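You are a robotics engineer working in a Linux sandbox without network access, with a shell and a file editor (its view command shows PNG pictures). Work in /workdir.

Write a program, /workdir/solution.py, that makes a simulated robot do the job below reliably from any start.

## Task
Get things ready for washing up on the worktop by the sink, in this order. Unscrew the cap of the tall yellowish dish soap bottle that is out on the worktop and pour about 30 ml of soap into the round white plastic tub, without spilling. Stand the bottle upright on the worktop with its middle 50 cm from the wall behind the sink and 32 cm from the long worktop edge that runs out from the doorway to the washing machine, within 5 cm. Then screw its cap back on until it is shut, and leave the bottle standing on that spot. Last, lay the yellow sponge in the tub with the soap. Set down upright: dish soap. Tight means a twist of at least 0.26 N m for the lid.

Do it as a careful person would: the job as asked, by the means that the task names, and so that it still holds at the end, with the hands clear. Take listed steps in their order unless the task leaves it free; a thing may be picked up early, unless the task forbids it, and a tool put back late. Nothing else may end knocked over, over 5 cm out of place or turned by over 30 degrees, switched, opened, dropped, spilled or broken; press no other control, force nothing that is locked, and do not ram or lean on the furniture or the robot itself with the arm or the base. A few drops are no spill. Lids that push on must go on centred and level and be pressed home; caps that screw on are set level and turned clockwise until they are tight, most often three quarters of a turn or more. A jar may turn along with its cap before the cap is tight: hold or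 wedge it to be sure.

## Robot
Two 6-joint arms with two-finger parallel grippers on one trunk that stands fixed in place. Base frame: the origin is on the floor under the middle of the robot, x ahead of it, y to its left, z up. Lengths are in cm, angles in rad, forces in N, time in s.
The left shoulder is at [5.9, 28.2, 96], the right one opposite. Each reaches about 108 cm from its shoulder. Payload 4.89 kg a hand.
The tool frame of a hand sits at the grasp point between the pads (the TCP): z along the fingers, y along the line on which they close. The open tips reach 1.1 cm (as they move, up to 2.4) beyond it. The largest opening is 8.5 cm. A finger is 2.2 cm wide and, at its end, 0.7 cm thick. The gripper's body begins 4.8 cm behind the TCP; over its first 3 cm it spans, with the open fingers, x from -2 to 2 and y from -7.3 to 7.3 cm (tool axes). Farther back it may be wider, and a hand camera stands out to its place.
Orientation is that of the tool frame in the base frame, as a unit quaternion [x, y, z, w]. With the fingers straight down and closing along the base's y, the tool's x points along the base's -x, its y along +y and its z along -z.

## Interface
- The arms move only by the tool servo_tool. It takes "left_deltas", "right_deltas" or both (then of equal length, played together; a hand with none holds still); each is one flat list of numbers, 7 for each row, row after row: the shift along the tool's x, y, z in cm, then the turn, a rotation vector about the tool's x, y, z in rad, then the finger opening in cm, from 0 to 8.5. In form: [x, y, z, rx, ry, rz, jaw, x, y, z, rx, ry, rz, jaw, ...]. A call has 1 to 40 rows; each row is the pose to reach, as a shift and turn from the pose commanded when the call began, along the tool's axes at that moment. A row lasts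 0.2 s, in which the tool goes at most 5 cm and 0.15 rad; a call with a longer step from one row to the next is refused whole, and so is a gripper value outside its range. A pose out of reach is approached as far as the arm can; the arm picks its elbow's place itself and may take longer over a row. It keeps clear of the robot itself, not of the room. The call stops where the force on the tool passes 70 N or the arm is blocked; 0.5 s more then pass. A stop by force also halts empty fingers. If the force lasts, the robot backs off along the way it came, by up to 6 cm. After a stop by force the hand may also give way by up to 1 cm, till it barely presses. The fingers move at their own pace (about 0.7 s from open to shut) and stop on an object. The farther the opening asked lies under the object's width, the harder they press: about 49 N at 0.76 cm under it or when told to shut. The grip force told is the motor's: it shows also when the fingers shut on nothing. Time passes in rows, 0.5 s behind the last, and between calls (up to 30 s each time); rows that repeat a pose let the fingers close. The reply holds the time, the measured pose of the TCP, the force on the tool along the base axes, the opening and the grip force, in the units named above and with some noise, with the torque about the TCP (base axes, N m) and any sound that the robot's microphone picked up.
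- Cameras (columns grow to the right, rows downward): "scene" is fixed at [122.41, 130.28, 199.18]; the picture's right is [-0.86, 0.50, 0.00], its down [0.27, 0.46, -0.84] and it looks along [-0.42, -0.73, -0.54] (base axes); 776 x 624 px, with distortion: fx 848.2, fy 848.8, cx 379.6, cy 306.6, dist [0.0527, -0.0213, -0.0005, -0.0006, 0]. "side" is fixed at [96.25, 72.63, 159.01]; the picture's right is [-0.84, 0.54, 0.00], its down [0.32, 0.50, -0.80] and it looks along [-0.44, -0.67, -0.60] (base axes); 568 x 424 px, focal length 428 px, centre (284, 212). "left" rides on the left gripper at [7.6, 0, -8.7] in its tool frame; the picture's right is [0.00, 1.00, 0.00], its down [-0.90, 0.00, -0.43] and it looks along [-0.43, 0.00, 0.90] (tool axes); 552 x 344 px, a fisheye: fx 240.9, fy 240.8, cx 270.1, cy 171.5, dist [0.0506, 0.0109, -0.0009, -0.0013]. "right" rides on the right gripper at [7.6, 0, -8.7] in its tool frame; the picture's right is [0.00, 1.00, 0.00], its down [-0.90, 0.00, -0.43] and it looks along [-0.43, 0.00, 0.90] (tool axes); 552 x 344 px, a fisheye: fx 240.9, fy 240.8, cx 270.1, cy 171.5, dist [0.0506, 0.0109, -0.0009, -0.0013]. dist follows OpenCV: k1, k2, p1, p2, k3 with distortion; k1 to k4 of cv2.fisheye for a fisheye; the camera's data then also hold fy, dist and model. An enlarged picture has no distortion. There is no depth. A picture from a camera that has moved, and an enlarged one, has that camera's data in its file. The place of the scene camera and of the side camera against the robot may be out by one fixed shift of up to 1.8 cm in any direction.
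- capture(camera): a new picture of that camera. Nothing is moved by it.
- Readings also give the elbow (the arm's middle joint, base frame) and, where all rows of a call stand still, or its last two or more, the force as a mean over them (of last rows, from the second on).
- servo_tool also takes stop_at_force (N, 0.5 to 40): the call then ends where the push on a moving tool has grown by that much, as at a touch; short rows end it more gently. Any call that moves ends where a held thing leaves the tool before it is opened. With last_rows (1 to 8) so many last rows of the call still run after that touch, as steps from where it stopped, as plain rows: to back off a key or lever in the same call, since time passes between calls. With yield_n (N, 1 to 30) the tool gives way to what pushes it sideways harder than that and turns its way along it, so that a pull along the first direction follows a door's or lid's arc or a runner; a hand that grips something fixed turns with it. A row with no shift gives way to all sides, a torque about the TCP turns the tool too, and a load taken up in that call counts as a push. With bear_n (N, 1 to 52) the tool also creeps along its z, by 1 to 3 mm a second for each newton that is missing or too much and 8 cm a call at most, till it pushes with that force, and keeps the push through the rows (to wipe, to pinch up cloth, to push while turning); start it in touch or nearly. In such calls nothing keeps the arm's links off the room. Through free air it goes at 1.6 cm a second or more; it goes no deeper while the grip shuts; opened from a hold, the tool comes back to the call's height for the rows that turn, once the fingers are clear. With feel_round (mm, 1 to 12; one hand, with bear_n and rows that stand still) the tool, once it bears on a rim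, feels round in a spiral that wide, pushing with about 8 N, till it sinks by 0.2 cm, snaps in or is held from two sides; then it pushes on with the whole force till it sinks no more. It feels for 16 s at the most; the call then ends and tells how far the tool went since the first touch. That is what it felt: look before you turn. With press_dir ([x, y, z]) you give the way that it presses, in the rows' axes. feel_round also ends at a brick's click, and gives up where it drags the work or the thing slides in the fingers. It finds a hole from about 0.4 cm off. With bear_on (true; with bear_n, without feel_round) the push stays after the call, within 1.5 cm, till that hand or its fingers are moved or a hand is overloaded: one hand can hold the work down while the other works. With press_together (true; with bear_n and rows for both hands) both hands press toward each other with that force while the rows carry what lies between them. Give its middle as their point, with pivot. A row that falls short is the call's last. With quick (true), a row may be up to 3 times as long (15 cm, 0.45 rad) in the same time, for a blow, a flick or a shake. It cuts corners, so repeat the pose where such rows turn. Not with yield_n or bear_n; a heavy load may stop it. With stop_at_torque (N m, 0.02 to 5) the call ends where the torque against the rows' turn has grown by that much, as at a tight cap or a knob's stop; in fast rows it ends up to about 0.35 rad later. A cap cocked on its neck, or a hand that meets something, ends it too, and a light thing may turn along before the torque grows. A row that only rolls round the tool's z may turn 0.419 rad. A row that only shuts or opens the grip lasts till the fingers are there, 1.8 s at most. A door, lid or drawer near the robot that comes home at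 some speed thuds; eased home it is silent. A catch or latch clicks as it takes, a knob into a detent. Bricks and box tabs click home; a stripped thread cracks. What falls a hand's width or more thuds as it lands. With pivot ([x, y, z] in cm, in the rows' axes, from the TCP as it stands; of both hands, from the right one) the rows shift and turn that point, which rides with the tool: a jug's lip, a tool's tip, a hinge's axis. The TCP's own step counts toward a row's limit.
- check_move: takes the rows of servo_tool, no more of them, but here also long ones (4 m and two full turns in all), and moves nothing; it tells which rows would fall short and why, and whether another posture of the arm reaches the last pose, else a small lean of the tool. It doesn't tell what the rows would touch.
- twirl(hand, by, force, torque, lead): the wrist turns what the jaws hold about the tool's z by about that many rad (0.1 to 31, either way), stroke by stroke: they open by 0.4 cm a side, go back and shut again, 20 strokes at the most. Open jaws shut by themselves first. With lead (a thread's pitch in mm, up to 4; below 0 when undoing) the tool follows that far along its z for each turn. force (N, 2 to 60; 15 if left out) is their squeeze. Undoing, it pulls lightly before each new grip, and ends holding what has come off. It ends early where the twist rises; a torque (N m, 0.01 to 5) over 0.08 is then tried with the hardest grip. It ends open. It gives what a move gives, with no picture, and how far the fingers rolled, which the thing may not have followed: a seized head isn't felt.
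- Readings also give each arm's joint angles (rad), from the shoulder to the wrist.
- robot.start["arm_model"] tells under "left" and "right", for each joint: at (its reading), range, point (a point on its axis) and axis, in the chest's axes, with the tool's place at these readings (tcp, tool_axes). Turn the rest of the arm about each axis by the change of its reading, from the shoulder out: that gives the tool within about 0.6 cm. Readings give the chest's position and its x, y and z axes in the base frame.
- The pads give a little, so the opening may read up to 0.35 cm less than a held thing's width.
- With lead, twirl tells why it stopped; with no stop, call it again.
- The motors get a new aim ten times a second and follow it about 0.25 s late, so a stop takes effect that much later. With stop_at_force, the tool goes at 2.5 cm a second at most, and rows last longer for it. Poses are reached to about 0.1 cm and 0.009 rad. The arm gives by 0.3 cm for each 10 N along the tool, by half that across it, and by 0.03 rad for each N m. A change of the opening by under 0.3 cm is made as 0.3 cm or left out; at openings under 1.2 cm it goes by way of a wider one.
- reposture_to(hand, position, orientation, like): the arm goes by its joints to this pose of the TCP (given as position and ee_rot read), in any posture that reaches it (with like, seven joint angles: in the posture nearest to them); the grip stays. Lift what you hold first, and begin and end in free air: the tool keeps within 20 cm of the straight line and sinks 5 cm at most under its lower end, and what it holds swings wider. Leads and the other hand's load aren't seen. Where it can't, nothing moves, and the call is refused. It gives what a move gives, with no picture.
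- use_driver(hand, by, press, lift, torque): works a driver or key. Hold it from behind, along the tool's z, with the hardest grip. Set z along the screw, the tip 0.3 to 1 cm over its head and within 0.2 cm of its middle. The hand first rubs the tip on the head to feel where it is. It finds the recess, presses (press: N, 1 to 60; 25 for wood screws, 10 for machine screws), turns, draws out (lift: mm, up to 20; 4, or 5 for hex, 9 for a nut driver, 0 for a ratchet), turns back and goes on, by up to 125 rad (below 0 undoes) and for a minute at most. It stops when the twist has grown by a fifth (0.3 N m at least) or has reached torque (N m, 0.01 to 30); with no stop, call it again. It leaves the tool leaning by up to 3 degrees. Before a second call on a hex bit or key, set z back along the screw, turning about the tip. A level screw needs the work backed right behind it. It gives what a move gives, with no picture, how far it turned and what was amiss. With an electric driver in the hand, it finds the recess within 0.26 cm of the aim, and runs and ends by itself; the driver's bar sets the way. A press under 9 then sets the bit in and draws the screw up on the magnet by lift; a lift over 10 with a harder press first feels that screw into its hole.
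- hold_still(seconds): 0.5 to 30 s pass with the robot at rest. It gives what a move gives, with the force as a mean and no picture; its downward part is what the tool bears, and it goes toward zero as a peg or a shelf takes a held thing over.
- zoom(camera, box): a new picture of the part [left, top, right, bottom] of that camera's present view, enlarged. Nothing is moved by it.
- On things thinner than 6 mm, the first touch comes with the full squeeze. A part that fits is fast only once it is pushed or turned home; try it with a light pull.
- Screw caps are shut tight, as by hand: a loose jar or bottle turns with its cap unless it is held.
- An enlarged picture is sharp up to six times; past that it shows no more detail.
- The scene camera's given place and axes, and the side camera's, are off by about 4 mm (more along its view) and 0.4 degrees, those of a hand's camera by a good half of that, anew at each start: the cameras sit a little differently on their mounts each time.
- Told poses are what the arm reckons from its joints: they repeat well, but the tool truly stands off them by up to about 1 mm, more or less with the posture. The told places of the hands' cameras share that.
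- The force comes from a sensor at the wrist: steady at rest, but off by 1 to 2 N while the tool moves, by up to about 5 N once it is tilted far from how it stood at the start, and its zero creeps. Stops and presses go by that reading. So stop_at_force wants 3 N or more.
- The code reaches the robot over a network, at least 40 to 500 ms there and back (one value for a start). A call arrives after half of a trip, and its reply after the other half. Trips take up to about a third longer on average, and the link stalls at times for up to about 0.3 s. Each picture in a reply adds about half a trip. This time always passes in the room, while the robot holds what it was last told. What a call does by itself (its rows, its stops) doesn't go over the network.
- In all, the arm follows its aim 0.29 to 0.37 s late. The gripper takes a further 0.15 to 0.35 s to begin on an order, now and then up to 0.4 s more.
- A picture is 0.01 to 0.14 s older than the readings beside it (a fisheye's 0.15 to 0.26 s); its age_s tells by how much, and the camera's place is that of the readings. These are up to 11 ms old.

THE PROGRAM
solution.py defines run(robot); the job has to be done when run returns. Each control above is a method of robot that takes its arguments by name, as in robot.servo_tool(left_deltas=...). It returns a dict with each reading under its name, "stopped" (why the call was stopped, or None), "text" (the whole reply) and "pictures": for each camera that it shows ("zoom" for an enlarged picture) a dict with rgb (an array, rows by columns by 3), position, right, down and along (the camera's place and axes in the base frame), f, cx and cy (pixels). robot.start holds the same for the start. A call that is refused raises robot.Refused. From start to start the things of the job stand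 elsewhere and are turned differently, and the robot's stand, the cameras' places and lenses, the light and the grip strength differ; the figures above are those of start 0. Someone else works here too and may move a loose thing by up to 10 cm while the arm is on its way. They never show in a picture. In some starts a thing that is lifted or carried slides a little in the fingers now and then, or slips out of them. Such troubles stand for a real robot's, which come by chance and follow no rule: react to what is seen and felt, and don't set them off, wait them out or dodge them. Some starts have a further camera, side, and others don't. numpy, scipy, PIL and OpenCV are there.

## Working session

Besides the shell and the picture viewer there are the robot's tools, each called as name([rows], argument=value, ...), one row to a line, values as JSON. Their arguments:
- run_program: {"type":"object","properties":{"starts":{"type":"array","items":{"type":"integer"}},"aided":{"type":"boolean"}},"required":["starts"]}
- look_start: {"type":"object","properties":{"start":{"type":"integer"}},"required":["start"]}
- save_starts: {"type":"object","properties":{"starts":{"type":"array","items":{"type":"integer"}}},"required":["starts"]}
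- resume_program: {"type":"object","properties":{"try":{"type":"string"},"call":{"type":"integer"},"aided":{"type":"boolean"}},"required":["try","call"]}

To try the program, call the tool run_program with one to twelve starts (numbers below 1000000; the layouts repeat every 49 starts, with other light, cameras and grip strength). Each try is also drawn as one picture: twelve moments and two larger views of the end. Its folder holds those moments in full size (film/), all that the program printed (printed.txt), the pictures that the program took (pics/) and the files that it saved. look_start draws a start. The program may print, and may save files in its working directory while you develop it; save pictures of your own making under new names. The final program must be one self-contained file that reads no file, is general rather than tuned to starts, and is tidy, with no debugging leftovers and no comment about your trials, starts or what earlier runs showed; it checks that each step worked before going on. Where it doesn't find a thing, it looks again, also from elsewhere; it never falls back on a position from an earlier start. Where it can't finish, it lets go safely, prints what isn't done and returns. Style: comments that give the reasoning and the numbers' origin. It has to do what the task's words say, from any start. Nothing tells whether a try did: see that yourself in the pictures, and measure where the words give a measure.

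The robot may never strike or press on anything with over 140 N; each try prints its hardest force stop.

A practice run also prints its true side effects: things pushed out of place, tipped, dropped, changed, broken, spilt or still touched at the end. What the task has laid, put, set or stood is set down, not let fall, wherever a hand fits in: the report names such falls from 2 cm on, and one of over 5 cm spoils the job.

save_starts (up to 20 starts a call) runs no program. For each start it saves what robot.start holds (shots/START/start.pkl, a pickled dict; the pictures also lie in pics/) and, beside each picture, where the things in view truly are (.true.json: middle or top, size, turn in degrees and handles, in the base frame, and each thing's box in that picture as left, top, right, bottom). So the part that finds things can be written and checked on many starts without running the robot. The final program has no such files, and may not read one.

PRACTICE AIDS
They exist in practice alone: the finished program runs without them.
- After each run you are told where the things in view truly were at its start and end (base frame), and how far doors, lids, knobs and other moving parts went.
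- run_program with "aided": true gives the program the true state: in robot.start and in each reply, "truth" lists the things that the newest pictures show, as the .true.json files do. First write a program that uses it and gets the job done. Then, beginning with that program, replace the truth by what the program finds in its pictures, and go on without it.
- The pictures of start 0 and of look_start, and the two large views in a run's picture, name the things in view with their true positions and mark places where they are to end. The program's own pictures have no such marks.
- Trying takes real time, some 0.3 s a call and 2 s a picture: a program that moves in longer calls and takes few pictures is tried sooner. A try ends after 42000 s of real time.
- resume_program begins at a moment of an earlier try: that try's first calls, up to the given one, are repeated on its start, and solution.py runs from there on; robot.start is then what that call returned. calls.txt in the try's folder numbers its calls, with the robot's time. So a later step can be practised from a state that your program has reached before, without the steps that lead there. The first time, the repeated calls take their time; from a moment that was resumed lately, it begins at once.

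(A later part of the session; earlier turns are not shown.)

```bash
cd /workdir && cat src/d_find.py
```

```text
# ---------------------------------------------------------------- finding things
# Colours are judged by ratios, since brightness and cast differ between cameras. Each limit
# on a colour, a score or a misfit lies between the thing's own values and its look-alikes'.

def find_corner(view):
    """Where the long edge meets the wall, and the edge's turn; None if not seen.

    In a map from above, the wood is framed by two dark lines: the edge's strip, 0.8 cm wide
    and the longest such line, and the upstand on the wall, 1.9 cm thick.
    """
    cell = 0.25
    u, v = np.meshgrid(np.arange(20, 85, cell), np.arange(-85, 50, cell))   # the arms' reach

    def steps(angle):
        grid = np.stack([u, v, np.full_like(u, WORKTOP)], axis=-1) @ turn(UP, angle).T
        rgb = np.nan_to_num(view.sample(view.rgb, view.pixels(grid)), nan=1)
        light, wood = np.log(rgb[..., 0]), rgb[..., 0] > 1.15 * rgb[..., 2]
        return grid, *(np.tanh(np.roll(light, -2, axis) - np.roll(light, 2, axis))
                       * np.roll(wood, -2, axis) * (np.roll(light, 2, axis) > 2)
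                       for axis in (1, 0))

    angle = max(rad(np.arange(-15, 15.1, 0.5)), key=lambda a: steps(a)[1].mean(axis=0).max())
    grid, along_edge, along_wall = steps(angle)
    column = along_edge.mean(axis=0).argmax()
    upstand = np.median(along_wall[:, column + 2:column + 22], axis=1)
    row = upstand.argmax()
    if min(upstand[row], np.median(along_edge[row:row + 160, column])) < 0.25:
        return None
    return at(grid[row, column] - turn(UP, angle) @ [0.8, 1.9, 0], 0), angle


def rings(middle, levels, count=72):
    """Points on level circles, each (height over the middle, radius), round the middle."""
    around = np.linspace(0, 2 * np.pi, count, endpoint=False)
    circle = np.c_[np.cos(around), np.sin(around), 0 * around]
    return np.vstack([middle + height * UP + radius * circle for height, radius in levels])


def patches(mask, least=25, most=8):
    """The pixels of the mask's largest patches."""
    count, labels, stats, _ = cv2.connectedComponentsWithStats(mask.astype(np.uint8))
    areas = stats[:, cv2.CC_STAT_AREA]
    order = sorted(range(1, count), key=lambda k: -areas[k])[:most]
    return [np.argwhere(labels == k)[:, ::-1] for k in order if areas[k] >= least]


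def red_patches(view, deepest=0.55):
    """Cap and ring, also under glare; oranges and wood differ in green and blue. Folds of the
    pink cloth are as red as the glare, so a tenth of a patch has to be of a deeper red."""
    red, green, blue = np.moveaxis(view.rgb, -1, 0)
    redness = (red - green - 1.7 * np.abs(green - blue)) / red
    return [patch for patch in patches((redness > 0.28) & (red > 40))
            if np.percentile(redness[patch[:, 1], patch[:, 0]], 90) > deepest]


def is_yellow(rgb):
    """The sponge holds far less blue than wood or soap do, and more green than an orange."""
    red, green, blue = np.moveaxis(rgb, -1, 0)
    return (blue < 0.31 * red) & (green > 0.7 * red) & (red > 0.95 * green) & (red > 40)


def yellow_patches(view):
    return patches(is_yellow(view.rgb))


def fit_outline(view, patch, shape, guess):
    """The numbers for which shape's points fill the patch, and the misfit in cm.

    Outlines are compared by how far they reach in 36 directions; a few of them may be off
    where something stands in front.
    """
    ways = rings(np.zeros(3), [(0, 1)], 36)[:, :2].T
    reach = (patch @ ways).max(axis=0)

    def misfit(numbers):
        points = shape(numbers)
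        return (((view.pixels(points) @ ways).max(axis=0) - reach)
                * np.linalg.norm(points.mean(axis=0) - view.eye) / view.focal[0])

    rough = least_squares(misfit, guess, loss="soft_l1", f_scale=0.2)
    fine = least_squares(misfit, rough.x, loss="cauchy", f_scale=0.08)
    return fine.x, np.percentile(np.abs(fine.fun), 70)


def best_fit(view, room, candidates, z, shape, guesses):
    """The numbers and the misfit of the best fit among the patches over the worktop."""
    fits = []
    for patch in candidates:
        middle = view.on_level(patch.mean(axis=0), z)
        if room.in_work_area(middle):
            fits += [fit_outline(view, patch, shape, [*middle[:2], *more]) for more in guesses]
    return min(fits, key=lambda fit: fit[1], default=(None, np.inf))


def bare_ring(place):
    return rings(at(place, RING_Z), [(0, CAP_RADIUS)])


def capped_ring(place):
    ends = [(CAP_HEIGHT / 2, CAP_RADIUS), (-CAP_HEIGHT / 2, CAP_RADIUS)]
    return np.vstack([rings(at(place, CAP_Z), ends), bare_ring(place)])


def find_bottle(view, room):
    """The cap's place on the standing bottle and the bottle's turn, or None."""
    # Glare can take the cap's top out of its patch; with a loose cap about, more is asked.
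    shapes, limit = ([capped_ring], 0.8) if room.shut else ([capped_ring, bare_ring], 0.55)
    place, misfit = min((best_fit(view, room, red_patches(view), CAP_Z, shape, [()])
                         for shape in shapes), key=lambda fit: fit[1])
    return (at(place, CAP_Z), find_bottle_turn(view, place)) if misfit < limit else None


def flat_cap(place):
    return rings(at(place, WORKTOP + CAP_HEIGHT / 2), CAP[0])


def rolling_cap(numbers):
    on_its_side = turn(UP, numbers[2]) @ turn([0, 1, 0], np.pi / 2)
    return at(numbers, WORKTOP + CAP_RADIUS) + rings(np.zeros(3), CAP[0]) @ on_its_side.T


def hollowness(view, middle, axis):
    """How much darker an end of the cap is inside than on its brim: the open one by 0.4 or
    more, the closed one by 0.2 at most, under a shadow."""
    ahead = Rotation.align_vectors([axis], [UP])[0].as_matrix()
    circles = [middle + rings(np.zeros(3), [(CAP_HEIGHT / 2, radius)]) @ ahead.T
               for radius in (1.1, 1.38, 1.48)]
    inside, *brim = (view.sample(view.rgb[..., 0], view.pixels(circle)) for circle in circles)
    return 1 - np.nanmedian(inside / np.maximum(*brim))


def find_cap(view, room):
    """The middle of the cap on the worktop and the direction of its closed end, or None."""
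    def fit(shape, guesses):
        # The camera's place may be out by about 1 cm along its view. That changes the cap's
        # size in the picture as much as its lie does, so a last number makes up for it.
        def seen(numbers):
            points = shape(numbers)
            ray = points.mean(axis=0) - view.eye
            return points + 1.3 * np.tanh(numbers[-1]) * ray / np.linalg.norm(ray)

        return best_fit(view, room, red_patches(view), WORKTOP + 1, seen, guesses)

    flat, flat_misfit = fit(flat_cap, [(0,)])
    side, side_misfit = fit(rolling_cap, [(0, 0), (1, 0), (2, 0)])
    # The ring on the bottle is as red, so the fit has to be good to about a pixel.
    if min(flat_misfit, side_misfit) > 0.1 + 35 / view.focal[0]:
        return None
    if flat_misfit < 1.3 * side_misfit:
        middle, axis = at(flat, WORKTOP + CAP_HEIGHT / 2), UP
    else:
        middle, axis = at(side, WORKTOP + CAP_RADIUS), heading(side[2])
    facing = axis @ (view.eye - middle) / np.linalg.norm(view.eye - middle)
    if abs(facing) < 0.45:      # neither end shows well, so what was seen before stands
        return middle, axis if axis @ room.turns.get("cap", UP) >= 0 else -axis
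    axis = axis * np.sign(facing)
    return middle, -axis if hollowness(view, middle, axis) > 0.3 else axis


def contrast(view, colour, pixels, across):
    """How much the colour changes from one side of each pixel to the other."""
    step = view.sample(colour, pixels + across) - view.sample(colour, pixels - across)
    return np.nan_to_num(np.linalg.norm(step, axis=-1))


def find_bottle_turn(view, place):
    """The azimuth of the bottle's long axis: that whose outline runs along changes of colour."""
    colour = np.log(view.rgb)
    colour = np.dstack([4 * (colour[..., 0] - colour[..., 1]), colour[..., 2]])
    oval = rings(np.zeros(3), [(0, 1)]) * [*BODY, 0]
    scale = view.focal[0] / np.linalg.norm(at(place, 97) - view.eye)
    # The body may stand up to 0.16 cm off the place that the cap gave.
    nudges = rings(np.zeros(3), [(0, 0), (0, 0.08), (0, 0.16)], 8)[7:, None, :2] * scale

    def score(azimuth):
        ring = oval @ turn(UP, azimuth).T
        corners = view.pixels(np.vstack([ring + at(place, z) for z in (WORKTOP, SHOULDER_Z)]))
        hull = cv2.convexHull(corners.astype(np.float32))[:, 0]
        hull = np.vstack([hull, hull[0]])
        run = np.r_[0, np.cumsum(np.linalg.norm(np.diff(hull, axis=0), axis=1))]
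        edge = np.stack([np.interp(np.linspace(0, run[-1], 200), run, c) for c in hull.T], axis=1)
        normal = np.gradient(edge, axis=0)[:, ::-1] * [1, -1]
        normal *= 0.1 * scale / np.linalg.norm(normal, axis=1, keepdims=True)
        return np.tanh(contrast(view, colour, edge + nudges, normal) / 0.5).mean(axis=1).max()

    return max(rad(np.arange(0, 180, 2)), key=score)


def tub_scores(view, places, band):
    """How well a tub at each place is borne out: white just inside its outline, and bluer
    there than just outside. The grey of the grippers is too dark to pass for white."""
    out = rings(np.zeros(3), [(0, 1)], 48)
    rim = places[:, None] * [1, 1, 0] + TUB_RIM * out + TUB_RIM_Z * UP
    slope = (TUB_RIM - TUB_FOOT) / (TUB_RIM_Z - WORKTOP)
    facing = dot(out - slope * UP, view.eye - rim)[..., None] > 0
    edge = rim + facing * (slope * out + UP) * (WORKTOP - TUB_RIM_Z)
    inner, outer = (view.sample(view.rgb, view.pixels(edge + by * out)) for by in (-band, band))
    red, green, blue = np.moveaxis(np.log(inner / outer), -1, 0)
    white = (np.clip((inner.min(axis=-1) / inner.max(axis=-1) - 0.6) / 0.15, 0, 1)
             * np.clip((green + 0.6) / 0.3, 0, 1))
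    step = np.tanh(4 * np.maximum(blue - red, blue * (inner[..., 2] > 60)))
    seen = np.isfinite(step) & (outer.max(axis=-1) > 12) & ~is_yellow(inner) & ~is_yellow(outer)
    return np.where(seen, white * step, 0).sum(axis=1) / np.maximum(seen.sum(axis=1), 30)


def find_tub(view, room):
    """The middle of the tub's rim and its axis, or None.

    Other things match half its outline at most. Where the tub was last seen, less will do,
    since the hand and its load may hide the rest.
    """
    places = np.array([room.place(u, v, TUB_RIM_Z) for u in range(0, 56) for v in range(8, 100)])
    places = places[room.fixture_gaps(places) > 3]
    rough = tub_scores(view, places, 0.9)
    guesses = [room.things["tub"]] if "tub" in room.things else []
    for _ in range(3):
        guesses.append(places[rough.argmax()])
        rough[np.linalg.norm(places - guesses[-1], axis=1) < 4] = -1
    grid = np.array([[x, y, 0] for x in range(-4, 5) for y in range(-4, 5)])
    fits = []
    for best in guesses:
        for band, cell in ((0.5, 0.3), (0.3, 0.1)):
            scores = tub_scores(view, best + cell * grid, band)
            best = best + cell * grid[scores.argmax()]
        known = "tub" in room.things and apart(best, room.things["tub"]) < 1.5
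        fits.append((scores.max() + 0.15 * known, best))
    score, best = max(fits, key=lambda fit: fit[0])
    return (best, UP) if score > 0.58 else None


def sponge_points(middle, axes, size=SPONGE):
    """The sponge as a block whose upright edges are rounded by 0.7 cm."""
    corners = np.array([[x, y, z] for x in (-1, 1) for y in (-1, 1) for z in (-1, 1)])
    points = [rings(corner * (size / 2 - [0.7, 0.7, 0]), [(0, 0.7)], 12) for corner in corners]
    return middle + np.vstack(points) @ axes.T


def find_sponge(view, room):
    """The sponge's middle and the azimuth of its length, or None.

    Its height is fitted too, as it may lie on the folded cloth or on the worktop. A sponge
    that has fallen onto its long edge is told as a flat one with the same top.
    """
    guesses, fits = [(93.0, rad(azimuth)) for azimuth in (0, 60, 120)], []
    for size, doubt in ((SPONGE, 1), (SPONGE[[0, 2, 1]], 2)):
        found, misfit = best_fit(
            view, room, yellow_patches(view), 93.0,
            lambda numbers: sponge_points(numbers[:3], turn(UP, numbers[3]), size), guesses)
        if misfit < 0.45 and 89 < found[2] < 99:
            fits.append((doubt * misfit, found[:3] + (size[2] - SPONGE[2]) / 2 * UP, found[3]))
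    return min(fits, key=lambda fit: fit[0])[1:] if fits else None


def find_held_sponge(view, expected, azimuth):
    """The middle of the sponge in the fingers and how far its far end hangs down, or None."""
    def shape(numbers):
        return sponge_points(numbers[:3], turn(UP, azimuth) @ turn([0, 1, 0], numbers[3]))

    for patch in yellow_patches(view)[:1]:
        found, misfit = fit_outline(view, patch, shape, [*expected, 0])
        if misfit < 0.25:
            return found[:3], found[3]
    return None


def leaning(numbers):
    """The axes of a round part; its five numbers are its middle and its lean."""
    return Rotation.from_rotvec([*numbers[3:], 0]).as_matrix()


def round_part(numbers, profile):
    return numbers[:3] + rings(np.zeros(3), profile, 120) @ leaning(numbers).T


def outline(view, profile, numbers):
    """48 points on a round part's outline, and the directions across it in the picture."""
    points = round_part(numbers, profile)
    pixels = view.pixels(points)
    # Stretched so that the outline's flat stretches get their share of directions.
    stretch = np.linalg.inv(np.linalg.cholesky(np.cov(pixels.T)))
    ways = rings(np.zeros(3), [(0, 1)], 48)[:, :2] @ stretch
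    ways /= np.linalg.norm(ways, axis=1, keepdims=True)
    return points[(pixels @ ways.T).argmax(axis=0)], ways


def fit_edges(view, colour, profiles, numbers):
    """Draws the outlines of a round part onto the nearest edges, in ever smaller steps.

    Returns how strong the edges under them are, from 0 to 1, and the part's numbers.
    """
    for reach in (16, 8, 5, 3, 2):      # pixels
        offsets, edges = np.linspace(-reach, reach, 41), []
        for profile in profiles:
            points, ways = outline(view, profile, numbers)
            pixels = view.pixels(points)
            step = contrast(view, colour, pixels[:, None] + offsets[:, None] * ways[:, None],
                            1.5 * ways[:, None]) * np.exp(-(offsets / reach)**2 / 2)
            far = dot(pixels, ways) + offsets[step.argmax(axis=1)]
            edges.append((profile, ways, far, np.tanh(step.max(axis=1))))

        def misfit(numbers):
            return np.concatenate([
                weight * ((view.pixels(round_part(numbers, profile)) @ ways.T).max(axis=0) - far)
                for profile, ways, far, weight in edges])

        numbers = least_squares(misfit, numbers, loss="cauchy").x
    return np.mean([weight for *_, weight in edges]), numbers


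def find_round(view, profiles, expected):
    """The middle and the axes of the ring or the cap, nearly upright near this place; or None.

    A window's glare can turn their red to grey, so the fit begins both at the red patch and
    where the outline meets most edges.
    """
    def box(pixels):
        return np.r_[pixels.min(axis=0), pixels.max(axis=0)]

    red, green, blue = np.moveaxis(view.rgb, -1, 0)
    redness = (red - green - np.maximum(green - blue, 0)) / (red + 15)
    colour = np.dstack([view.rgb / 50, 5 * redness])
    points, ways = outline(view, profiles[0], np.r_[expected, 0, 0])
    shifts = np.mgrid[-0.8:0.81:0.08, -0.8:0.81:0.08, -1.2:1.21:0.3].reshape(3, -1).T @ view.axes
    scores = np.tanh(contrast(view, colour, view.pixels(points + shifts[:, None]), 5 * ways))
    places = [expected, expected + shifts[scores.mean(axis=1).argmax()]]
    wanted = box(view.pixels(points))
    for patch in sorted(red_patches(view, deepest=0),
                        key=lambda patch: np.abs(box(patch) - wanted).sum())[:1]:
        places.append(fit_outline(view, patch, lambda xyz: rings(xyz, profiles[0]), expected)[0])
    fits = [fit_edges(view, colour, profiles, np.r_[place, lean * view.axes[0, :2]])
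            for place in places for lean in rad([-4, 0, 4])]
    strength, numbers = max(fits, key=lambda fit: fit[0] - 0.3 * np.linalg.norm(fit[1][3:]))
    return (numbers[:3], leaning(numbers)) if strength > 0.72 else None


def find_soap(view, ring, axis):
    """How far under the ring the soap stands in the bottle, or None.

    From above, its surface is a dark oval; the oval's far half is sought. The dark band of
    the label looks much the same, but only to one side of the middle.
    """
    light = cv2.GaussianBlur(np.log(view.rgb).mean(axis=-1), (0, 0), 1.5)
    depths, around = np.arange(6.5, 17, 0.02), rad(np.linspace(-70, 70, 80))
    arc = np.c_[np.cos(around), np.sin(around), 0 * around] * [*(BODY - 0.1), 0]
    scores = []
    for yaw in rad(np.arange(-20, 21)) + bearing([0, 0], view.axes[2]):
        pixels = view.pixels(ring - depths[:, None, None] * axis + arc @ turn(UP, yaw).T)
        out = np.gradient(pixels, axis=1)[..., ::-1] * [-1, 1]
        out *= 3 / np.linalg.norm(out, axis=-1, keepdims=True)
        step = np.nan_to_num(view.sample(light, pixels + out) - view.sample(light, pixels - out))
        halves = np.tanh(step / 0.08).reshape(len(depths), 2, -1).mean(axis=2)
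        scores.append((halves.min(axis=1) + halves.mean(axis=1)) / 2)
    scores = np.max(scores, axis=0)
    return depths[scores.argmax()] if scores.max() > 0.5 else None


FINDERS = {"bottle": find_bottle, "cap": find_cap, "tub": find_tub, "sponge": find_sponge}
```

```bash
cd /workdir && cat src/e_hands.py src/f_job.py
```

```text
# ---------------------------------------------------------------- moving the hands

OPEN = 8.5
ROOMY = 4.0     # cm of clearance beyond which more is no better
# Places to wait at, by hand and by whether its wrist is flipped: drawn back from the
# worktop, the door frame and each other.
REST = {("left", False): (np.array([30.0, 38.0, 128.0]), from_above(0, 0)),
        ("right", False): (np.array([30.0, -12.0, 125.0]), from_above(0, 0)),
        ("right", True): (np.array([38.0, -12.0, 112.0]), from_side(rad(35), rad(10)))}
# The right wrist is flipped where it is nearly straight, so that the hand sweeps little.
BEFORE_FLIP = (np.array([24.0, 9.0, 126.0]), turn(heading(0.5), rad(55)) @ from_above(0.5, 0))
AFTER_FLIP = (np.array([28.0, 12.0, 126.0]), from_side(rad(92), 0))


class Hand:
    """One arm: its readings, its moves and what it would pass on its way."""

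    def __init__(self, job, name):
        self.job, self.name = job, name
        self.aim, self.jaw = self.pose, OPEN
        self.holds, self.load = None, ()        # the name of what it carries, and that as balls

    def reading(self, what):
        return np.array(self.job.now[f"{self.name}_{what}"])

    @property
    def pose(self):
        return self.reading("position"), Rotation.from_quat(self.reading("ee_rot")).as_matrix()

    @property
    def flipped(self):
        return bool(self.reading("joint angles")[5] < 0)

    def play(self, poses, **limits):
        """Goes through the poses; returns why it was stopped, or None.

        Rows count from the commanded pose, which under load is not the measured one, so
        that is kept as self.aim.
        """
        for first in range(0, len(poses), 40):      # the most rows that a call takes
            (place, axes), part = self.aim, poses[first:first + 40]
            rows = [[*(p - place) @ axes, *Rotation.from_matrix(axes.T @ a).as_rotvec(), self.jaw]
                    for p, a in part]
            stopped = self.job.call("servo_tool", **limits,
                                    **{f"{self.name}_deltas": np.ravel(rows).tolist()})
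            self.aim = self.pose if stopped else part[-1]
            if self.holds and (self.reading("grip_force") < 1 or "left the tool" in str(stopped)):
                name, self.holds, self.load, self.aim = self.holds, None, (), self.pose
                raise (BottleSlipped if name == "bottle" else Slipped)(f"the {name} slipped out")
            if stopped:
                return stopped
        return None

    def move(self, pose, step=2.5, swing=0.1, **limits):
        """Goes straight there, at half the pace that a row allows."""
        return self.play(line(self.aim, pose, step, swing), **limits)

    def shift(self, by, step=2.5, **limits):
        return self.move(shifted(self.aim, by), step, **limits)

    def grip(self, jaw):
        self.jaw = jaw
        self.play([self.aim] * 2)

    def squeeze(self, widths):
        """Grips in full, which takes 0.76 cm under the width; tells whether that is as expected."""
        self.grip(widths[0] - 0.76)
        return widths[0] < self.reading("gripper_width") < widths[1]

    def release(self, jaw):
        self.holds, self.load = None, ()
        self.grip(jaw)

    def lower(self, by, force=3):
        """Goes down slowly until it meets something; tells whether it did.

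        3 N is the least that the wrist's sensor tells from its own error.
        """
        return bool(self.shift(-by * UP, step=0.3, stop_at_force=force))

    def balls(self, poses, jaw=None, load=None, flipped=None):
        return arm_balls(self.name, poses, self.flipped if flipped is None else flipped,
                         self.jaw if jaw is None else jaw, self.load if load is None else load)

    def clearance(self, poses, skip=(), other=None, **state):
        """Least gap to the room and the other arm, up to ROOMY; far below 0 out of reach.

        The other arm is taken as it stands, unless its balls are given.
        """
        balls, reached = self.balls(poses, **state)
        if not reached.all():
            return -100.0
        if other is None:
            partner = self.job.right if self is self.job.left else self.job.left
            other = partner.balls([partner.pose])[0]
        balls, other = balls.reshape(-1, 4), np.reshape(other, (-1, 4))
        between = cdist(balls[:, :3], other[:, :3]) - balls[:, 3:] - other[:, 3]
        return min(self.job.room.clearance(balls, skip), between.min(initial=ROOMY))

    def routes(self, start, goal):
        """Ways through free air, the plainest first: straight, over the top, round the side."""
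        def raised(pose, z):
            return at(pose[0], max(z, pose[0][2])), pose[1]

        low, high = sorted((start, goal), key=lambda pose: pose[0][2])
        if self.holds == "cap" and high[0][2] - low[0][2] > 10:
            # A cap that falls from high up bounces far, so it is high only beside the bottle.
            for place in sorted(rings(high[0], [(0, 10), (0, 14)], 16),
                                key=lambda place: apart(place, low[0]) + 2 * apart(place, high[0])):
                if apart(place, low[0]) < apart(low[0], high[0]):
                    route = [low, (at(place, low[0][2]), high[1]), (place, high[1]), high]
                    yield route if low is start else route[::-1]
        yield [start, goal]
        for z in (104, 112, 118, 126, 134):         # from over the tub to over the paper rolls
            first, last = raised(start, z), raised(goal, z)
            yield [start, first, last, goal]
            yield [start, first, (last[0], start[1]), goal]
            yield [start, (first[0], goal[1]), last, goal]
        for z in (104, 112, 120):
            first, last = raised(start, z), raised(goal, z)
            way = line(first, last)
            middle, midway = way[len(way) // 2]
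            yield [start, (middle, midway), goal]       # where the start is too far out to rise
            for place in rings(middle, [(0, 8), (0, 16)], 8):
                for axes in (midway, start[1], goal[1]):
                    yield [start, raised(start, 104), (place, axes), goal]
            if not self.load:
                yield [start, first, REST[self.name, self.flipped], last, goal]

    def travel(self, goal, step=3.0):
        """Goes by the first route that keeps 2.5 cm from all things, or as much as its ends do."""
        start = self.aim = self.pose
        leaving, options = self.clearance([start]), []
        enough = min(2.5, leaving, self.clearance([goal])) - 0.2
        for route in self.routes(start, goal):
            options.append((self.clearance(through(route)), route))
            if options[-1][0] > enough:
                break
        gap, route = max(options, key=lambda option: option[0])
        if gap < min(0.0, leaving - 0.2):
            raise Trouble(f"the {self.name} hand has no clear way")
        stopped = self.play(through(route, step=step))
        if stopped or np.linalg.norm(self.pose[0] - goal[0]) > 1.0:
            raise Trouble(f"the {self.name} hand did not get there: {stopped}")
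        self.aim = self.pose

    def rest(self):
        pose = REST[self.name, self.flipped]
        if np.linalg.norm(self.pose[0] - pose[0]) > 1:
            self.travel(pose)

    def change_wrist(self, flipped):
        """Flips the right wrist or turns it back."""
        start, goal = (BEFORE_FLIP, AFTER_FLIP) if flipped else (AFTER_FLIP, BEFORE_FLIP)
        self.travel(start)
        joints = posture(self.name, [goal], flipped)[0][0]
        self.job.call("reposture_to", hand=self.name, position=goal[0].tolist(),
                      orientation=Rotation.from_matrix(goal[1]).as_quat().tolist(),
                      like=np.insert(joints, 2, 0).tolist())
        self.aim = self.pose
        if self.flipped != flipped:
            raise Trouble("the wrist did not change its posture")

    def look(self, points=None):
        """The hand camera's picture, or an enlargement that holds these points."""
        if points is None:
            return View(self.job.robot.capture(camera=self.name)["pictures"][self.name])
        place, axes = self.pose
        wide = View({**self.job.lenses[self.name], "position": place + axes @ CAMERA,
                     **dict(zip(("right", "down", "along"), CAMERA_AXES @ axes.T))})
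        pixels = wide.pixels(points)
        low, high = pixels.min(axis=0), pixels.max(axis=0)
        half = np.clip((high - low).max() / 2 + 10, 25, wide.size[1] / 2)
        middle = np.clip((low + high) / 2, half, wide.size - half)
        box = np.r_[middle - half, middle + half].astype(int).tolist()
        return View(self.job.robot.zoom(camera=self.name, box=box)["pictures"]["zoom"])


def watching(point, azimuth, lean, distance):
    """The pose from which a hand's camera sees the point 10 degrees clear of the fingers."""
    axes = from_above(azimuth, lean)
    return point - axes @ (CAMERA + distance * np.array([-0.17, 0.0, 0.985])), axes
# ---------------------------------------------------------------- the job

TRIES = 6
PADS = 1.65             # from the TCP to where the ends of the pads lie on the cap
CAP_LEAN = rad(20)      # leaning, the hand reaches far enough to turn the cap at the goal
STROKE = rad(35)        # the cap is turned from this far on one side to as far on the other
RISE = 0.06             # cm that the thread of 3 mm pitch lifts the cap in such a stroke
CAP_OPEN = 6.5          # leaves 1.6 cm on either side of the cap
# The least and the most that the fingers read on the cap, the oval neck and the body.
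CAP_WIDTHS, NECK_WIDTHS, BODY_WIDTHS = (2.8, 3.5), (1.3, 2.8), (4.0, 4.6)
GRIP_Z = 102.3          # under the shoulder, where the hand's camera sees ring and soap
DIP = rad(8)            # lifts the wrist of the hand on the bottle over the tub's rim
DOSE = 30.0             # ml, from the task
ML_PER_CM = 20.7        # the bottle's inner section
POUR_TILT = 104         # degrees; the bottle's cone then slopes a little toward the mouth
# Measured by the level's fall; they size the dips, and the level then tells what was poured.
FLOW = 1.85             # ml that the neck lets through in a row of 0.2 s, at that tilt
LEAD_ROWS = 1.9         # tipping and raising the bottle pour as much as so many rows
TIGHT = 0.35            # N m: the task's 0.26 and a margin for the sensor's error
SPONGE_OPEN, SPONGE_JAW, PRESS_JAW = 6.7, 4.0, 2.0      # the sponge is squeezed with 4 to 7 N
SPONGE_LEANS = rad(np.arange(0, 51, 10))
RELEASE_Z = 94.7        # the sponge's middle where its corners come to rest on the tub's wall


def cap_grip(cap, azimuth, lean=CAP_LEAN):
    """Only the ends of the pads lie on the cap. Their lowest corner, 2.25 cm beyond the TCP
    and 1.1 aside, stays off the ring and off the worktop."""
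    pose = backed((cap, from_above(azimuth, lean)), PADS)
    lowest = pose[0][2] - 2.25 * np.cos(lean) - 1.1 * abs(np.sin(lean))
    return shifted(pose, max(0, WORKTOP + 0.15 - lowest) * UP)


def body_grip(place, azimuth):
    return at(place, GRIP_Z), from_side(azimuth, DIP)


def sponge_grip(middle, azimuth, lean):
    """Only the finger tips pinch the sponge's top, since they could not open deep in the tub."""
    return backed((middle + (SPONGE[2] / 2 - 0.8) * UP, from_above(azimuth, lean)), 1.3)


def as_load(pose, balls):
    """Balls (middle, radius) in the room as a load of the hand at this pose."""
    return [(*(middle - pose[0]) @ pose[1], radius) for middle, radius in balls]


def best_of(options, what):
    """The choice in the best of the (clearance, cost, choice) options.

    A cost is the clearance in cm that would make up for a longer way or a more twisted hand.
    """
    options = [option for option in options if option[0] > 0]
    if not options:
        raise Trouble(f"there is no room to {what}")
    return max(options, key=lambda option: option[0] - option[1])[2]


class Job:
    """The steps of the job, and what is known of the things."""

    def __init__(self, robot):
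        self.robot, self.now, self.room = robot, robot.start, None
        self.lenses = robot.start["pictures"]
        self.left, self.right = Hand(self, "left"), Hand(self, "right")
        self.held = None        # the ring's middle and the bottle's axes, in the right tool's frame
        self.poured = 0.0

    def call(self, control, **arguments):
        self.now = getattr(self.robot, control)(**arguments)
        return self.now["stopped"]

    # ------------------------------------------------------------ looking

    def survey(self):
        """Finds the worktop, readies the arms and finds the things."""
        def views():
            for camera in ("right", "left", "side", "scene"):
                if camera in self.lenses:
                    yield View(self.lenses[camera])
            for by in ([-5, 0, 0], [0, 8, 0]):
                self.right.shift(np.array(by))
                yield self.right.look()

        corner = next(filter(None, map(find_corner, views())), None)
        if corner is None:
            raise Trouble("the worktop's corner is not in sight")
        self.room = Room(*corner)
        self.left.rest()
        self.right.change_wrist(flipped=True)
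        self.right.rest()
        self.search("bottle", "tub", "sponge")

    def note(self, name, view):
        """Looks for the thing in this view and keeps its place; tells whether it was there."""
        found = FINDERS[name](view, self.room)
        if found:
            self.room.things[name], self.room.turns[name] = found
        return bool(found)

    def confirm(self, name, hand):
        """Takes a close look where the thing was last seen; tells whether it is about there."""
        (foot, _), (head, top) = HULLS[name][0], HULLS[name][-1]
        place = at(self.room.things[name], 0)
        return self.note(name, hand.look(rings(place, [(WORKTOP, foot + 1), (top, head + 0.5)])))

    def spot(self, name, hand):
        """Finds the thing from where the hand is, in the whole picture if it was moved."""
        if name in self.room.things and self.confirm(name, hand):
            return True
        return self.note(name, hand.look()) and self.confirm(name, hand)

    def search(self, *names):
        """Looks for the things from one place after another with the left hand's camera."""
        room = self.room
        # First the whole work area, then its parts from nearer by and from other sides.
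        for u, v, azimuth, lean, distance in ((22, 58, 0, 22, 56), (24, 35, -45, 30, 45),
                                              (18, 82, 0, 25, 50), (30, 48, -20, 25, 45),
                                              (28, 66, -60, 25, 45), (14, 18, -85, 35, 40)):
            pose = watching(room.place(u, v), room.angle + rad(azimuth), rad(lean), distance)
            if self.left.clearance([pose]) > 1:
                self.left.travel(pose)
                view = self.left.look()
                names = [name for name in names
                         if not (self.note(name, view) and self.confirm(name, self.left))]
                if not names:
                    return
        raise Trouble(f"the {names[0]} is not in sight")

    def hover(self, name, hand, grip):
        """Brings the hand 6 cm before its grip on the thing, and follows if that is moved.

        grip gives the hand's pose for the thing's place. Up to 1.5 cm is made good on the way
        down, since the open fingers leave that much room.
        """
        things = self.room.things
        for _ in range(TRIES):
            place = things[name]
            hand.travel(backed(grip(place), 6))
            if not self.spot(name, hand):
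                self.search(name)
            elif apart(things[name], place) < 1.5:
                return
        raise Trouble(f"the {name} does not stay in its place")

    def take_cap(self, name, grip, widths=CAP_WIDTHS):
        """From hovering, grips the cap or the bottle's top; tells whether that worked."""
        left, things = self.left, self.room.things
        place = things[name]
        met = left.move(grip(place), step=1.0, stop_at_force=10)
        if not met and self.confirm(name, left) and apart(things[name], place) < 0.8:
            left.move(grip(things[name]))
            if left.squeeze(widths):
                return True
            left.grip(CAP_OPEN)
        left.move(backed(left.aim, 6))
        return False

    # ------------------------------------------------------------ opening the bottle

    def station_clearance(self, place, azimuth):
        """The least gap while the right hand holds the bottle there and the left turns the cap."""
        hold, middle = body_grip(place, azimuth), bearing(BASE["left"], place)
        ways = [backed(hold, by) for by in (0, 6, 12)] + [shifted(hold, 3 * UP)]
        strokes = [cap_grip(at(place, CAP_Z + height), middle + off)
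                   for off, height in ((-STROKE, 0), (0, 0), (STROKE, 0), (STROKE, 3), (0, 5))]
        holder = self.right.balls([hold], BODY_WIDTHS[0] - 0.7, ())[0]
        return min(self.right.clearance(ways, ["bottle"], other=[], jaw=OPEN, load=()),
                   self.left.clearance(strokes, ["bottle"], other=holder, jaw=5, load=()))

    def passing(self, place):
        """The least gap beside the bottle on a straight way to this place."""
        way = np.linspace(at(self.room.things["bottle"], 96), at(place, 96), 12)[3:]
        return self.room.clearance(np.c_[way, np.full(len(way), BODY[0])], ["bottle"])

    def plan_carry(self):
        """Where the left hand should take the bottle, and by how much it should turn it, so
        that the right can hold it by its narrow sides."""
        room, cap = self.room, self.room.things["bottle"]
        places = [cap] + [room.place(u, v, CAP_Z) for u in (9, 15, 21) for v in range(62, 84, 5)]
        options = []
        for place in places:
            if apart(place, room.goal) < 10:     # the goal is for after the pouring
                continue
            passing = self.passing(place) + 1
            for off in rad(np.arange(-40, 21, 10)):
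                azimuth = bearing(BASE["right"], place) + off
                by = wrap(azimuth - room.turns["bottle"], np.pi)
                before = (bearing(BASE["left"], cap) + bearing(BASE["left"], place) - by) / 2
                grips = [cap_grip(cap, before), cap_grip(place, before + by)]
                gap = min(passing, self.left.clearance(line(*grips, 6, 0.4) + grips, ["bottle"]))
                # The bottle may come to stand 1 cm and 7 degrees off, and must still be in reach.
                for near, error in product(rings(place, [(0, 1)], 4), rad([-7, 7])):
                    if gap > 0:
                        gap = min(gap, self.station_clearance(near, azimuth + error))
                cost = 0.02 * apart(place, cap) + 0.2 * abs(by) + 0.5 * abs(off + rad(10))
                options.append((gap, cost, (before, before + by, place)))
        return best_of(options, "open the bottle")

    def carry_by_cap(self, before, after, place):
        """Takes the bottle by its top to the place, just clear of the worktop, and lets go of it.
        Meanwhile the hand turns from one azimuth to the other."""
        def grip(cap):
            return cap_grip(cap, before)

        left, things, lift = self.left, self.room.things, 1.5 * UP
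        seen, widths = things["bottle"], CAP_WIDTHS if self.room.shut else NECK_WIDTHS
        self.hover("bottle", left, grip)
        if apart(things["bottle"], seen) < 1.5 and self.take_cap("bottle", grip, widths):
            stopped = (left.shift(lift, step=0.8)
                       or left.move(cap_grip(place + lift, after), step=1.6, swing=0.08))
            if not stopped:
                left.lower(2.1)
            things["bottle"] = at(backed(left.pose, -PADS)[0], CAP_Z)
            left.grip(CAP_OPEN)
            left.move(backed(left.aim, 6))

    def hold_bottle(self):
        """Has the right hand hold the standing bottle, which the left first puts right for it."""
        left, right, room = self.left, self.right, self.room
        left.jaw = CAP_OPEN
        for attempt in range(TRIES):
            self.hover("bottle", left, lambda cap: cap_grip(cap, bearing(BASE["left"], cap)))
            self.spot("tub", left)
            cap, toward = room.things["bottle"], bearing(BASE["right"], room.things["bottle"])
            azimuth = toward + wrap(room.turns["bottle"] - toward, np.pi)
            # Only a shut bottle is carried just for more room, and only once.
            wanted = 2 if room.shut and not attempt else 0.3
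            if (self.station_clearance(cap, azimuth) < wanted or abs(azimuth - toward) > rad(50)
                    or room.shut and apart(cap, room.goal) < 9):
                self.carry_by_cap(*self.plan_carry())
                continue
            hold = body_grip(cap, azimuth)
            right.travel(backed(hold, 12))
            for pose in (backed(hold, 12), hold):
                right.move(pose, step=2)
                if not self.confirm("bottle", left) or apart(room.things["bottle"], cap) > 1:
                    break
            else:
                if self.grip_bottle(cap, azimuth):
                    return
            right.move(backed(hold, 12))
            right.rest()
        raise Trouble("the bottle could not be gripped")

    def grip_bottle(self, place, azimuth):
        """Shuts the right hand on the bottle that stands there; tells whether that worked."""
        right = self.right
        if not right.squeeze(BODY_WIDTHS):
            right.grip(OPEN)
            return False
        tcp, tool = right.pose
        self.held = (at(place, RING_Z) - tcp) @ tool, tool.T @ turn(UP, azimuth)
        right.holds = "bottle"
        right.load = as_load(right.pose, [(at(place, z), radius) for z, radius in BOTTLE_BALLS])
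        return True

    def regrip_cap(self, cap, azimuth):
        """Lets go of the cap and takes it anew; returns its middle, corrected by feel.

        Fingers that close off the cap's middle are pushed toward it: the two arms give by
        0.03 cm a newton together.
        """
        left = self.left
        left.release(4.6)
        left.move(cap_grip(cap, azimuth), swing=0.14)
        free = left.reading("force")
        if not left.squeeze(CAP_WIDTHS):
            raise Slipped("the cap is not between the fingers")
        across = left.aim[1][:, 1]
        return cap + np.clip(0.03 * (left.reading("force") - free) @ across, -0.2, 0.2) * across

    def loosen(self, cap):
        """Turns the gripped cap back, stroke by stroke, and lifts it off."""
        left, room = self.left, self.room
        middle = bearing(BASE["left"], room.things["bottle"])
        for stroke in range(15):
            if stroke >= 3 or not room.shut:        # the thread is about four strokes long
                # A cap that is off rises freely; 5 N is twice the bottle's weight.
                seated = left.aim
                if not left.shift(0.8 * UP, step=0.25, stop_at_force=5):
                    room.shut = False
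                    self.lift_cap(3)
                    return
                left.move(seated)
            cap = self.regrip_cap(cap, middle - STROKE) + RISE * UP
            left.move(cap_grip(cap, middle + STROKE))
        raise Trouble("the cap does not come off")

    def take_cap_off(self):
        """Takes the cap off the held bottle and lays it aside; tells whether it was there."""
        def grip(cap):
            return cap_grip(cap, bearing(BASE["left"], cap) - STROKE)

        self.hover("bottle", self.left, grip)
        if not self.take_cap("bottle", grip):
            return False
        self.loosen(self.room.things["bottle"])
        self.put_cap_down(CAP_LEAN)
        return True

    def unscrew(self):
        self.hold_bottle()
        try:
            if not any(self.take_cap_off() for _ in range(TRIES)):
                raise Trouble("the cap could not be gripped")
        except Slipped:
            self.recover_cap()
```

```bash
cd /workdir && cat src/g_cap.py src/h_pour.py
```

```text
    # ------------------------------------------------------------ the loose cap

    def lift_cap(self, by):
        self.room.things.pop("cap", None)
        self.left.holds, self.left.load = "cap", [(0, 0, PADS, 1.8)]
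        self.left.shift(by * UP, step=1.0)

    def cap_room(self, place, azimuth, lean):
        """The least gap for the open left hand at a cap on the worktop."""
        grip = cap_grip(place, azimuth, lean)
        return self.left.clearance([grip, backed(grip, 6)], ["cap"], jaw=CAP_OPEN, load=())

    def suits_cap(self, place):
        """Whether the cap may wait there: well in from the edge, and out of the way of the
        arm that is to hold the bottle at the goal."""
        u, v, _ = self.room.local(place)
        return u > 7 and v > GOAL[1] + 14

    def put_cap_down(self, lean):
        """Lays the cap on the nearest free place, with the hand leaning so, and looks at it."""
        left, room = self.left, self.room
        places = [room.place(u, v, WORKTOP + 1)
                  for u in range(10, 33, 4) for v in range(67, 100, 4)]
        options = []
        for place in places:
            for off in rad([0] if lean == CAP_LEAN else np.arange(-180, 180, 30)):
                azimuth = bearing(BASE["left"], place) + off
                cost = (0.1 * apart(place, left.pose[0]) + 0.05 * apart(place, room.goal)
                        - 0.05 * room.local(place)[0])
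                options.append((self.cap_room(place, azimuth, lean), cost, (place, azimuth)))
        place, azimuth = best_of(options, "lay the cap down")
        left.travel(cap_grip(place + 2 * UP, azimuth, lean), step=2)
        left.lower(2.8)
        left.release(CAP_OPEN)
        room.things["cap"] = place
        left.move(backed(left.aim, 6))
        if not self.spot("cap", left):
            self.search("cap")

    def plan_cap_grip(self):
        """The azimuth and the lean for taking the cap as it lies, and the lean for laying it
        down so that it comes nearer to lying with its closed end up.

        A cap on its back is turned onto its side. From there, it tips over by itself once it
        is turned by more than 27 degrees, for it is half as high as it is wide.
        """
        place, closed = self.room.things["cap"], self.room.turns["cap"]
        toward = bearing(BASE["left"], place)
        around = toward + rad(np.arange(-180, 180, 15))
        if closed[2] > 0.5:
            grips = [(azimuth, 20, 20) for azimuth in around]
        elif closed[2] < -0.5:
            grips = [(azimuth, *leans) for azimuth in around for leans in ((35, -50), (-45, 40))]
        else:
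            azimuth = bearing([0, 0], closed)
            grips = [(azimuth + side, lean, lean + by) for side, by in ((0, 50), (np.pi, -50))
                     for lean in range(-40, 41, 10) if -50 <= lean + by <= 40]
        return best_of([(self.cap_room(place, azimuth, rad(lean)),
                         0.3 * abs(wrap(azimuth - toward)) + 0.01 * abs(then),
                         (azimuth, rad(lean), rad(then))) for azimuth, lean, then in grips],
                       "take the cap")

    def pick_cap(self):
        """Takes the cap from the worktop; returns whether it lay upright, and the lean for
        laying it down again."""
        def grip(place):
            return cap_grip(place, *self.plan_cap_grip()[:2])

        self.left.jaw = CAP_OPEN
        for _ in range(TRIES):
            self.hover("cap", self.left, grip)
            upright, (azimuth, lean, then) = self.room.turns["cap"][2] > 0.5, self.plan_cap_grip()
            self.left.travel(backed(cap_grip(self.room.things["cap"], azimuth, lean), 6))
            if self.take_cap("cap", lambda place: cap_grip(place, azimuth, lean)):
                self.lift_cap(3)
                return upright, then
        raise Trouble("the cap could not be picked up")

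    def reach_cap(self):
        """Finds the fallen cap, and takes the bottle away if that or its arm is in the way."""
        room = self.room
        for last in (False, False, True):
            try:
                if not self.spot("cap", self.left):
                    self.search("cap")
                self.plan_cap_grip()
                return
            except Trouble:
                if last:
                    raise
            # Far from the edge, since a cap caught in the right hand falls out when that opens.
            away = room.things.get("cap", room.things["bottle"])
            self.stand_bottle([(place, 20 / (apart(place, away) + 1) - 0.1 * room.local(place)[0])
                               for place in self.bottle_places()])

    def recover_cap(self):
        """Has the fallen cap lie upright on a free place."""
        left, room = self.left, self.room
        for _ in range(TRIES):
            with suppress(Slipped):
                left.grip(CAP_OPEN)
                # Lost over the bottle and not seen on the worktop, it may sit on the neck.
                if apart(left.pose[0], room.things["bottle"]) < 3 and not self.spot("cap", left):
                    self.take_cap_off()
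                self.reach_cap()
                if room.turns["cap"][2] > 0.5 and self.suits_cap(room.things["cap"]):
                    return
                self.put_cap_down(self.pick_cap()[1])
        raise Trouble("the cap could not be laid upright")
    # ------------------------------------------------------------ pouring

    def bottle_pose(self):
        tcp, tool = self.right.pose
        return tcp + tool @ self.held[0], tool @ self.held[1]

    def holding(self, ring, axes):
        """The right hand's pose that puts the bottle's ring there and its axes so."""
        tool = axes @ self.held[1].T
        return ring - tool @ self.held[0], tool

    def see_bottle(self):
        """Looks how the upright bottle sits in the right hand, in which it may have slid."""
        right = self.right
        for radius in (2.3, 4.5, 2.3, 2.3):     # the wider look finds a ring that has moved far
            ring = self.bottle_pose()[0]
            view = right.look(rings(ring, [(-radius, radius), (radius / 2, radius)]))
            found = find_round(view, RING, ring)
            if found:
                (seen, neck), (tcp, tool) = found, right.pose
                # The pads keep the body's long axis in line with the fingers.
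                axes = neck @ turn(UP, bearing([0, 0], tool[:, 2]))
                self.held = (seen - tcp) @ tool, tool.T @ axes
                if np.linalg.norm(seen - ring) < 1:
                    return
        raise Trouble("the bottle's neck is not in sight")

    def gauge(self):
        """How many ml the upright bottle lacks, counted from its ring; None if it can't be read.

        The soap's edge shows badly against some backgrounds, so the hand turns for another look.
        """
        for by in rad([0, 12, -24]):
            pose = turned(self.right.aim, self.right.aim[0], turn(UP, by))
            if by and self.right.clearance([pose]) > 0:
                self.right.move(pose)
            self.call("hold_still", seconds=1)       # for the soap to settle
            self.see_bottle()
            ring, axes = self.bottle_pose()
            view = self.right.look(rings(ring + 3 * axes[:, 0], [(-8, 1.3), (-16, 1.3)]))
            depth = find_soap(view, ring, axes[:, 2])
            if depth:
                return depth * ML_PER_CM
        return None

    def lift_bottle(self):
        """Takes the bottle up, if it stands, drawing it in so that the arm keeps its reach."""
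        self.left.rest()
        if self.room.things.pop("bottle", None) is not None:
            self.right.shift(1.5 * UP, step=0.8)
            inward = shifted(backed(self.right.aim, 4), 2 * UP)
            if self.right.clearance([inward]) > 0.5:
                self.right.move(inward, step=1.5)

    def recover_bottle(self):
        """Takes hold anew of the bottle that has slipped out, if it has come to stand."""
        right = self.right
        self.room.things["bottle"] = at(self.bottle_pose()[0], CAP_Z)
        right.grip(OPEN)
        for by in (12, 8, 5):       # it may stand between the fingers, so these go straight back
            if right.clearance([backed(right.aim, by)], ["bottle"]) > 0:
                right.move(backed(right.aim, by), step=1.5)
                break
        right.rest()
        self.hold_bottle()

    def tipped(self, target, azimuth, tilt):
        """The pose with the bottle beside a target in the tub, tipped toward it about the fingers.

        The bottle's foot stays 1.3 cm higher than the rim, wherever the tub may be. Pouring,
        the mouth is 4 cm over the rim and 1 cm short of the target, for the stream's arc.
        """
        tilt = rad(tilt)
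        axes = turn(heading(azimuth), tilt) @ turn(UP, azimuth)
        z = TUB_RIM_Z + max(6.5, 1.3 + (GRIP_Z - WORKTOP) * np.cos(tilt) + BODY[1] * np.sin(tilt))
        grip = at(target, z) + 10.7 * heading(azimuth + np.pi / 2)
        return self.holding(grip + (RING_Z - GRIP_Z) * axes[:, 2], axes)

    def peeping(self, target, azimuth):
        """Poses from upright to 60 degrees, at which no soap runs yet. The hand is drawn back,
        which keeps it in reach and gives its camera a view of the tub."""
        return [self.tipped(target - 5 * heading(azimuth), azimuth, tilt)
                for tilt in (0, 3, *range(9, 58, 8), 60)]

    def plan_pour(self):
        """The target in the tub, its middle if that is in easy reach, and the hand's azimuth."""
        tub = self.room.things["tub"]
        toward = bearing(BASE["right"], tub)
        options = []
        for short in (0, 2):
            for off in rad(np.arange(-60, 61, 4)):
                aim = tub - short * heading(toward), toward + off
                poses = [self.tipped(*aim, tilt) for tilt in (60, 75, 90, POUR_TILT + 4)]
                options.append((self.right.clearance(poses + self.peeping(*aim)[::3], ["tub"]),
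                                abs(off) + 0.6 * short, aim))
        return best_of(options, "pour")

    def dip(self, aim, rows):
        """Pours for so many rows of 0.2 s, if the tub is in its place; tells whether it was."""
        right, things = self.right, self.room.things
        way, tub = self.peeping(*aim), things["tub"]
        right.move(way[0])
        stopped = right.play(way)
        seen = not stopped and self.note("tub", right.look())
        in_place = seen and apart(things["tub"], tub) < 1.5
        if in_place:
            things["tub"] = tub         # the look from above was the better one
            self.poured += FLOW * (rows + LEAD_ROWS)
            tilts = [63, *np.linspace(68, POUR_TILT, 6)]
            tilts += [POUR_TILT] * rows + tilts[-2::-1] + [60, 60]
            stopped = right.play(line(way[-1], self.tipped(*aim, 60), step=2)
                                 + [self.tipped(*aim, tilt) for tilt in tilts])
        right.play(line(right.aim, way[-1], step=2) + way[::-1])
        if stopped:
            raise Trouble(f"the pouring was stopped: {stopped}")
        if not seen:
            self.search("tub")
        return in_place

    def pour(self):
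        """Pours in short dips, and reads between them how far the soap has sunk in all.

        A rippled surface can read 0.4 cm too deep, which is 8 ml, so a reading counts only as
        far as the neck can have let that much through.
        """
        empty_at_first = None
        for _ in range(2 * TRIES):
            try:
                self.lift_bottle()
                aim = self.plan_pour()
                self.right.travel(self.peeping(*aim)[0], step=2)
                if not (empty_at_first or self.poured):
                    empty_at_first = self.gauge()
                before = self.poured
                rows = max(1, round(min(DOSE - before, 0.6 * DOSE) / FLOW - LEAD_ROWS))
                if self.dip(aim, rows):
                    empty, least = self.gauge(), before + 0.4 * (self.poured - before)
                    if empty and empty_at_first:
                        self.poured = np.clip(empty - empty_at_first, least, self.poured + 2)
            except BottleSlipped:
                self.recover_bottle()
            if self.poured > DOSE - 2.8:        # the shortest dip would overshoot by more
                return
        raise Trouble(f"only {self.poured:.0f} ml were poured")

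    # ------------------------------------------------------------ standing the bottle

    def plan_stand(self, places):
        """The best of the (place, cost) pairs for standing the bottle, and the hand's azimuth."""
        options = []
        for place, cost in places:
            beside = self.room.clearance(np.r_[at(place, 95), BODY[0]])
            for off in rad(np.arange(-40, 21, 10)):
                azimuth = bearing(BASE["right"], place) + off
                options.append((min(2 * beside, self.station_clearance(place, azimuth)),
                                cost + 0.5 * abs(off + rad(10)), (place, azimuth)))
        return best_of(options, "stand the bottle")

    def set_down(self, place, azimuth):
        """Lowers the held bottle there; tells whether it met the worktop and nothing else."""
        def over(height):
            return self.holding(at(place, RING_Z + height), turn(UP, azimuth))

        right = self.right
        right.travel(over(3), step=2)
        self.see_bottle()
        right.move(over(2.5))
        if right.lower(3.5) and abs(self.bottle_pose()[0][2] - RING_Z) < 1:
            return True
        right.move(over(3))
        return False

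    def stand_bottle(self, places):
        """Stands the held bottle on one of the places, lets go of it and takes hold of it anew."""
        right, room = self.right, self.room
        for _ in range(TRIES):
            try:
                self.lift_bottle()
                place, azimuth = self.plan_stand(places)
                if self.set_down(place, azimuth):
                    break
                self.search(*room.things)       # something has come to lie there
            except BottleSlipped:
                self.recover_bottle()
        else:
            raise Trouble("the bottle could not be stood down")
        room.things["bottle"] = at(place, CAP_Z)
        right.release(OPEN)
        right.move(body_grip(place, azimuth))
        if not self.grip_bottle(place, azimuth):
            raise Trouble("the bottle does not stand between the fingers")

    def bottle_places(self):
        return [self.room.place(u, v) for u in (10, 18, 26) for v in range(36, 86, 8)]

    def goal_places(self):
        """The goal itself, else up to 3 cm beside it, which leaves 2 cm for errors; with costs."""
        goal = self.room.goal
        places = [goal, *rings(goal, [(0, 1.5), (0, 3)], 8)]
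        return [(place, apart(place, goal)) for place in places]

    def stand_at_goal(self):
        self.stand_bottle(self.goal_places())
```

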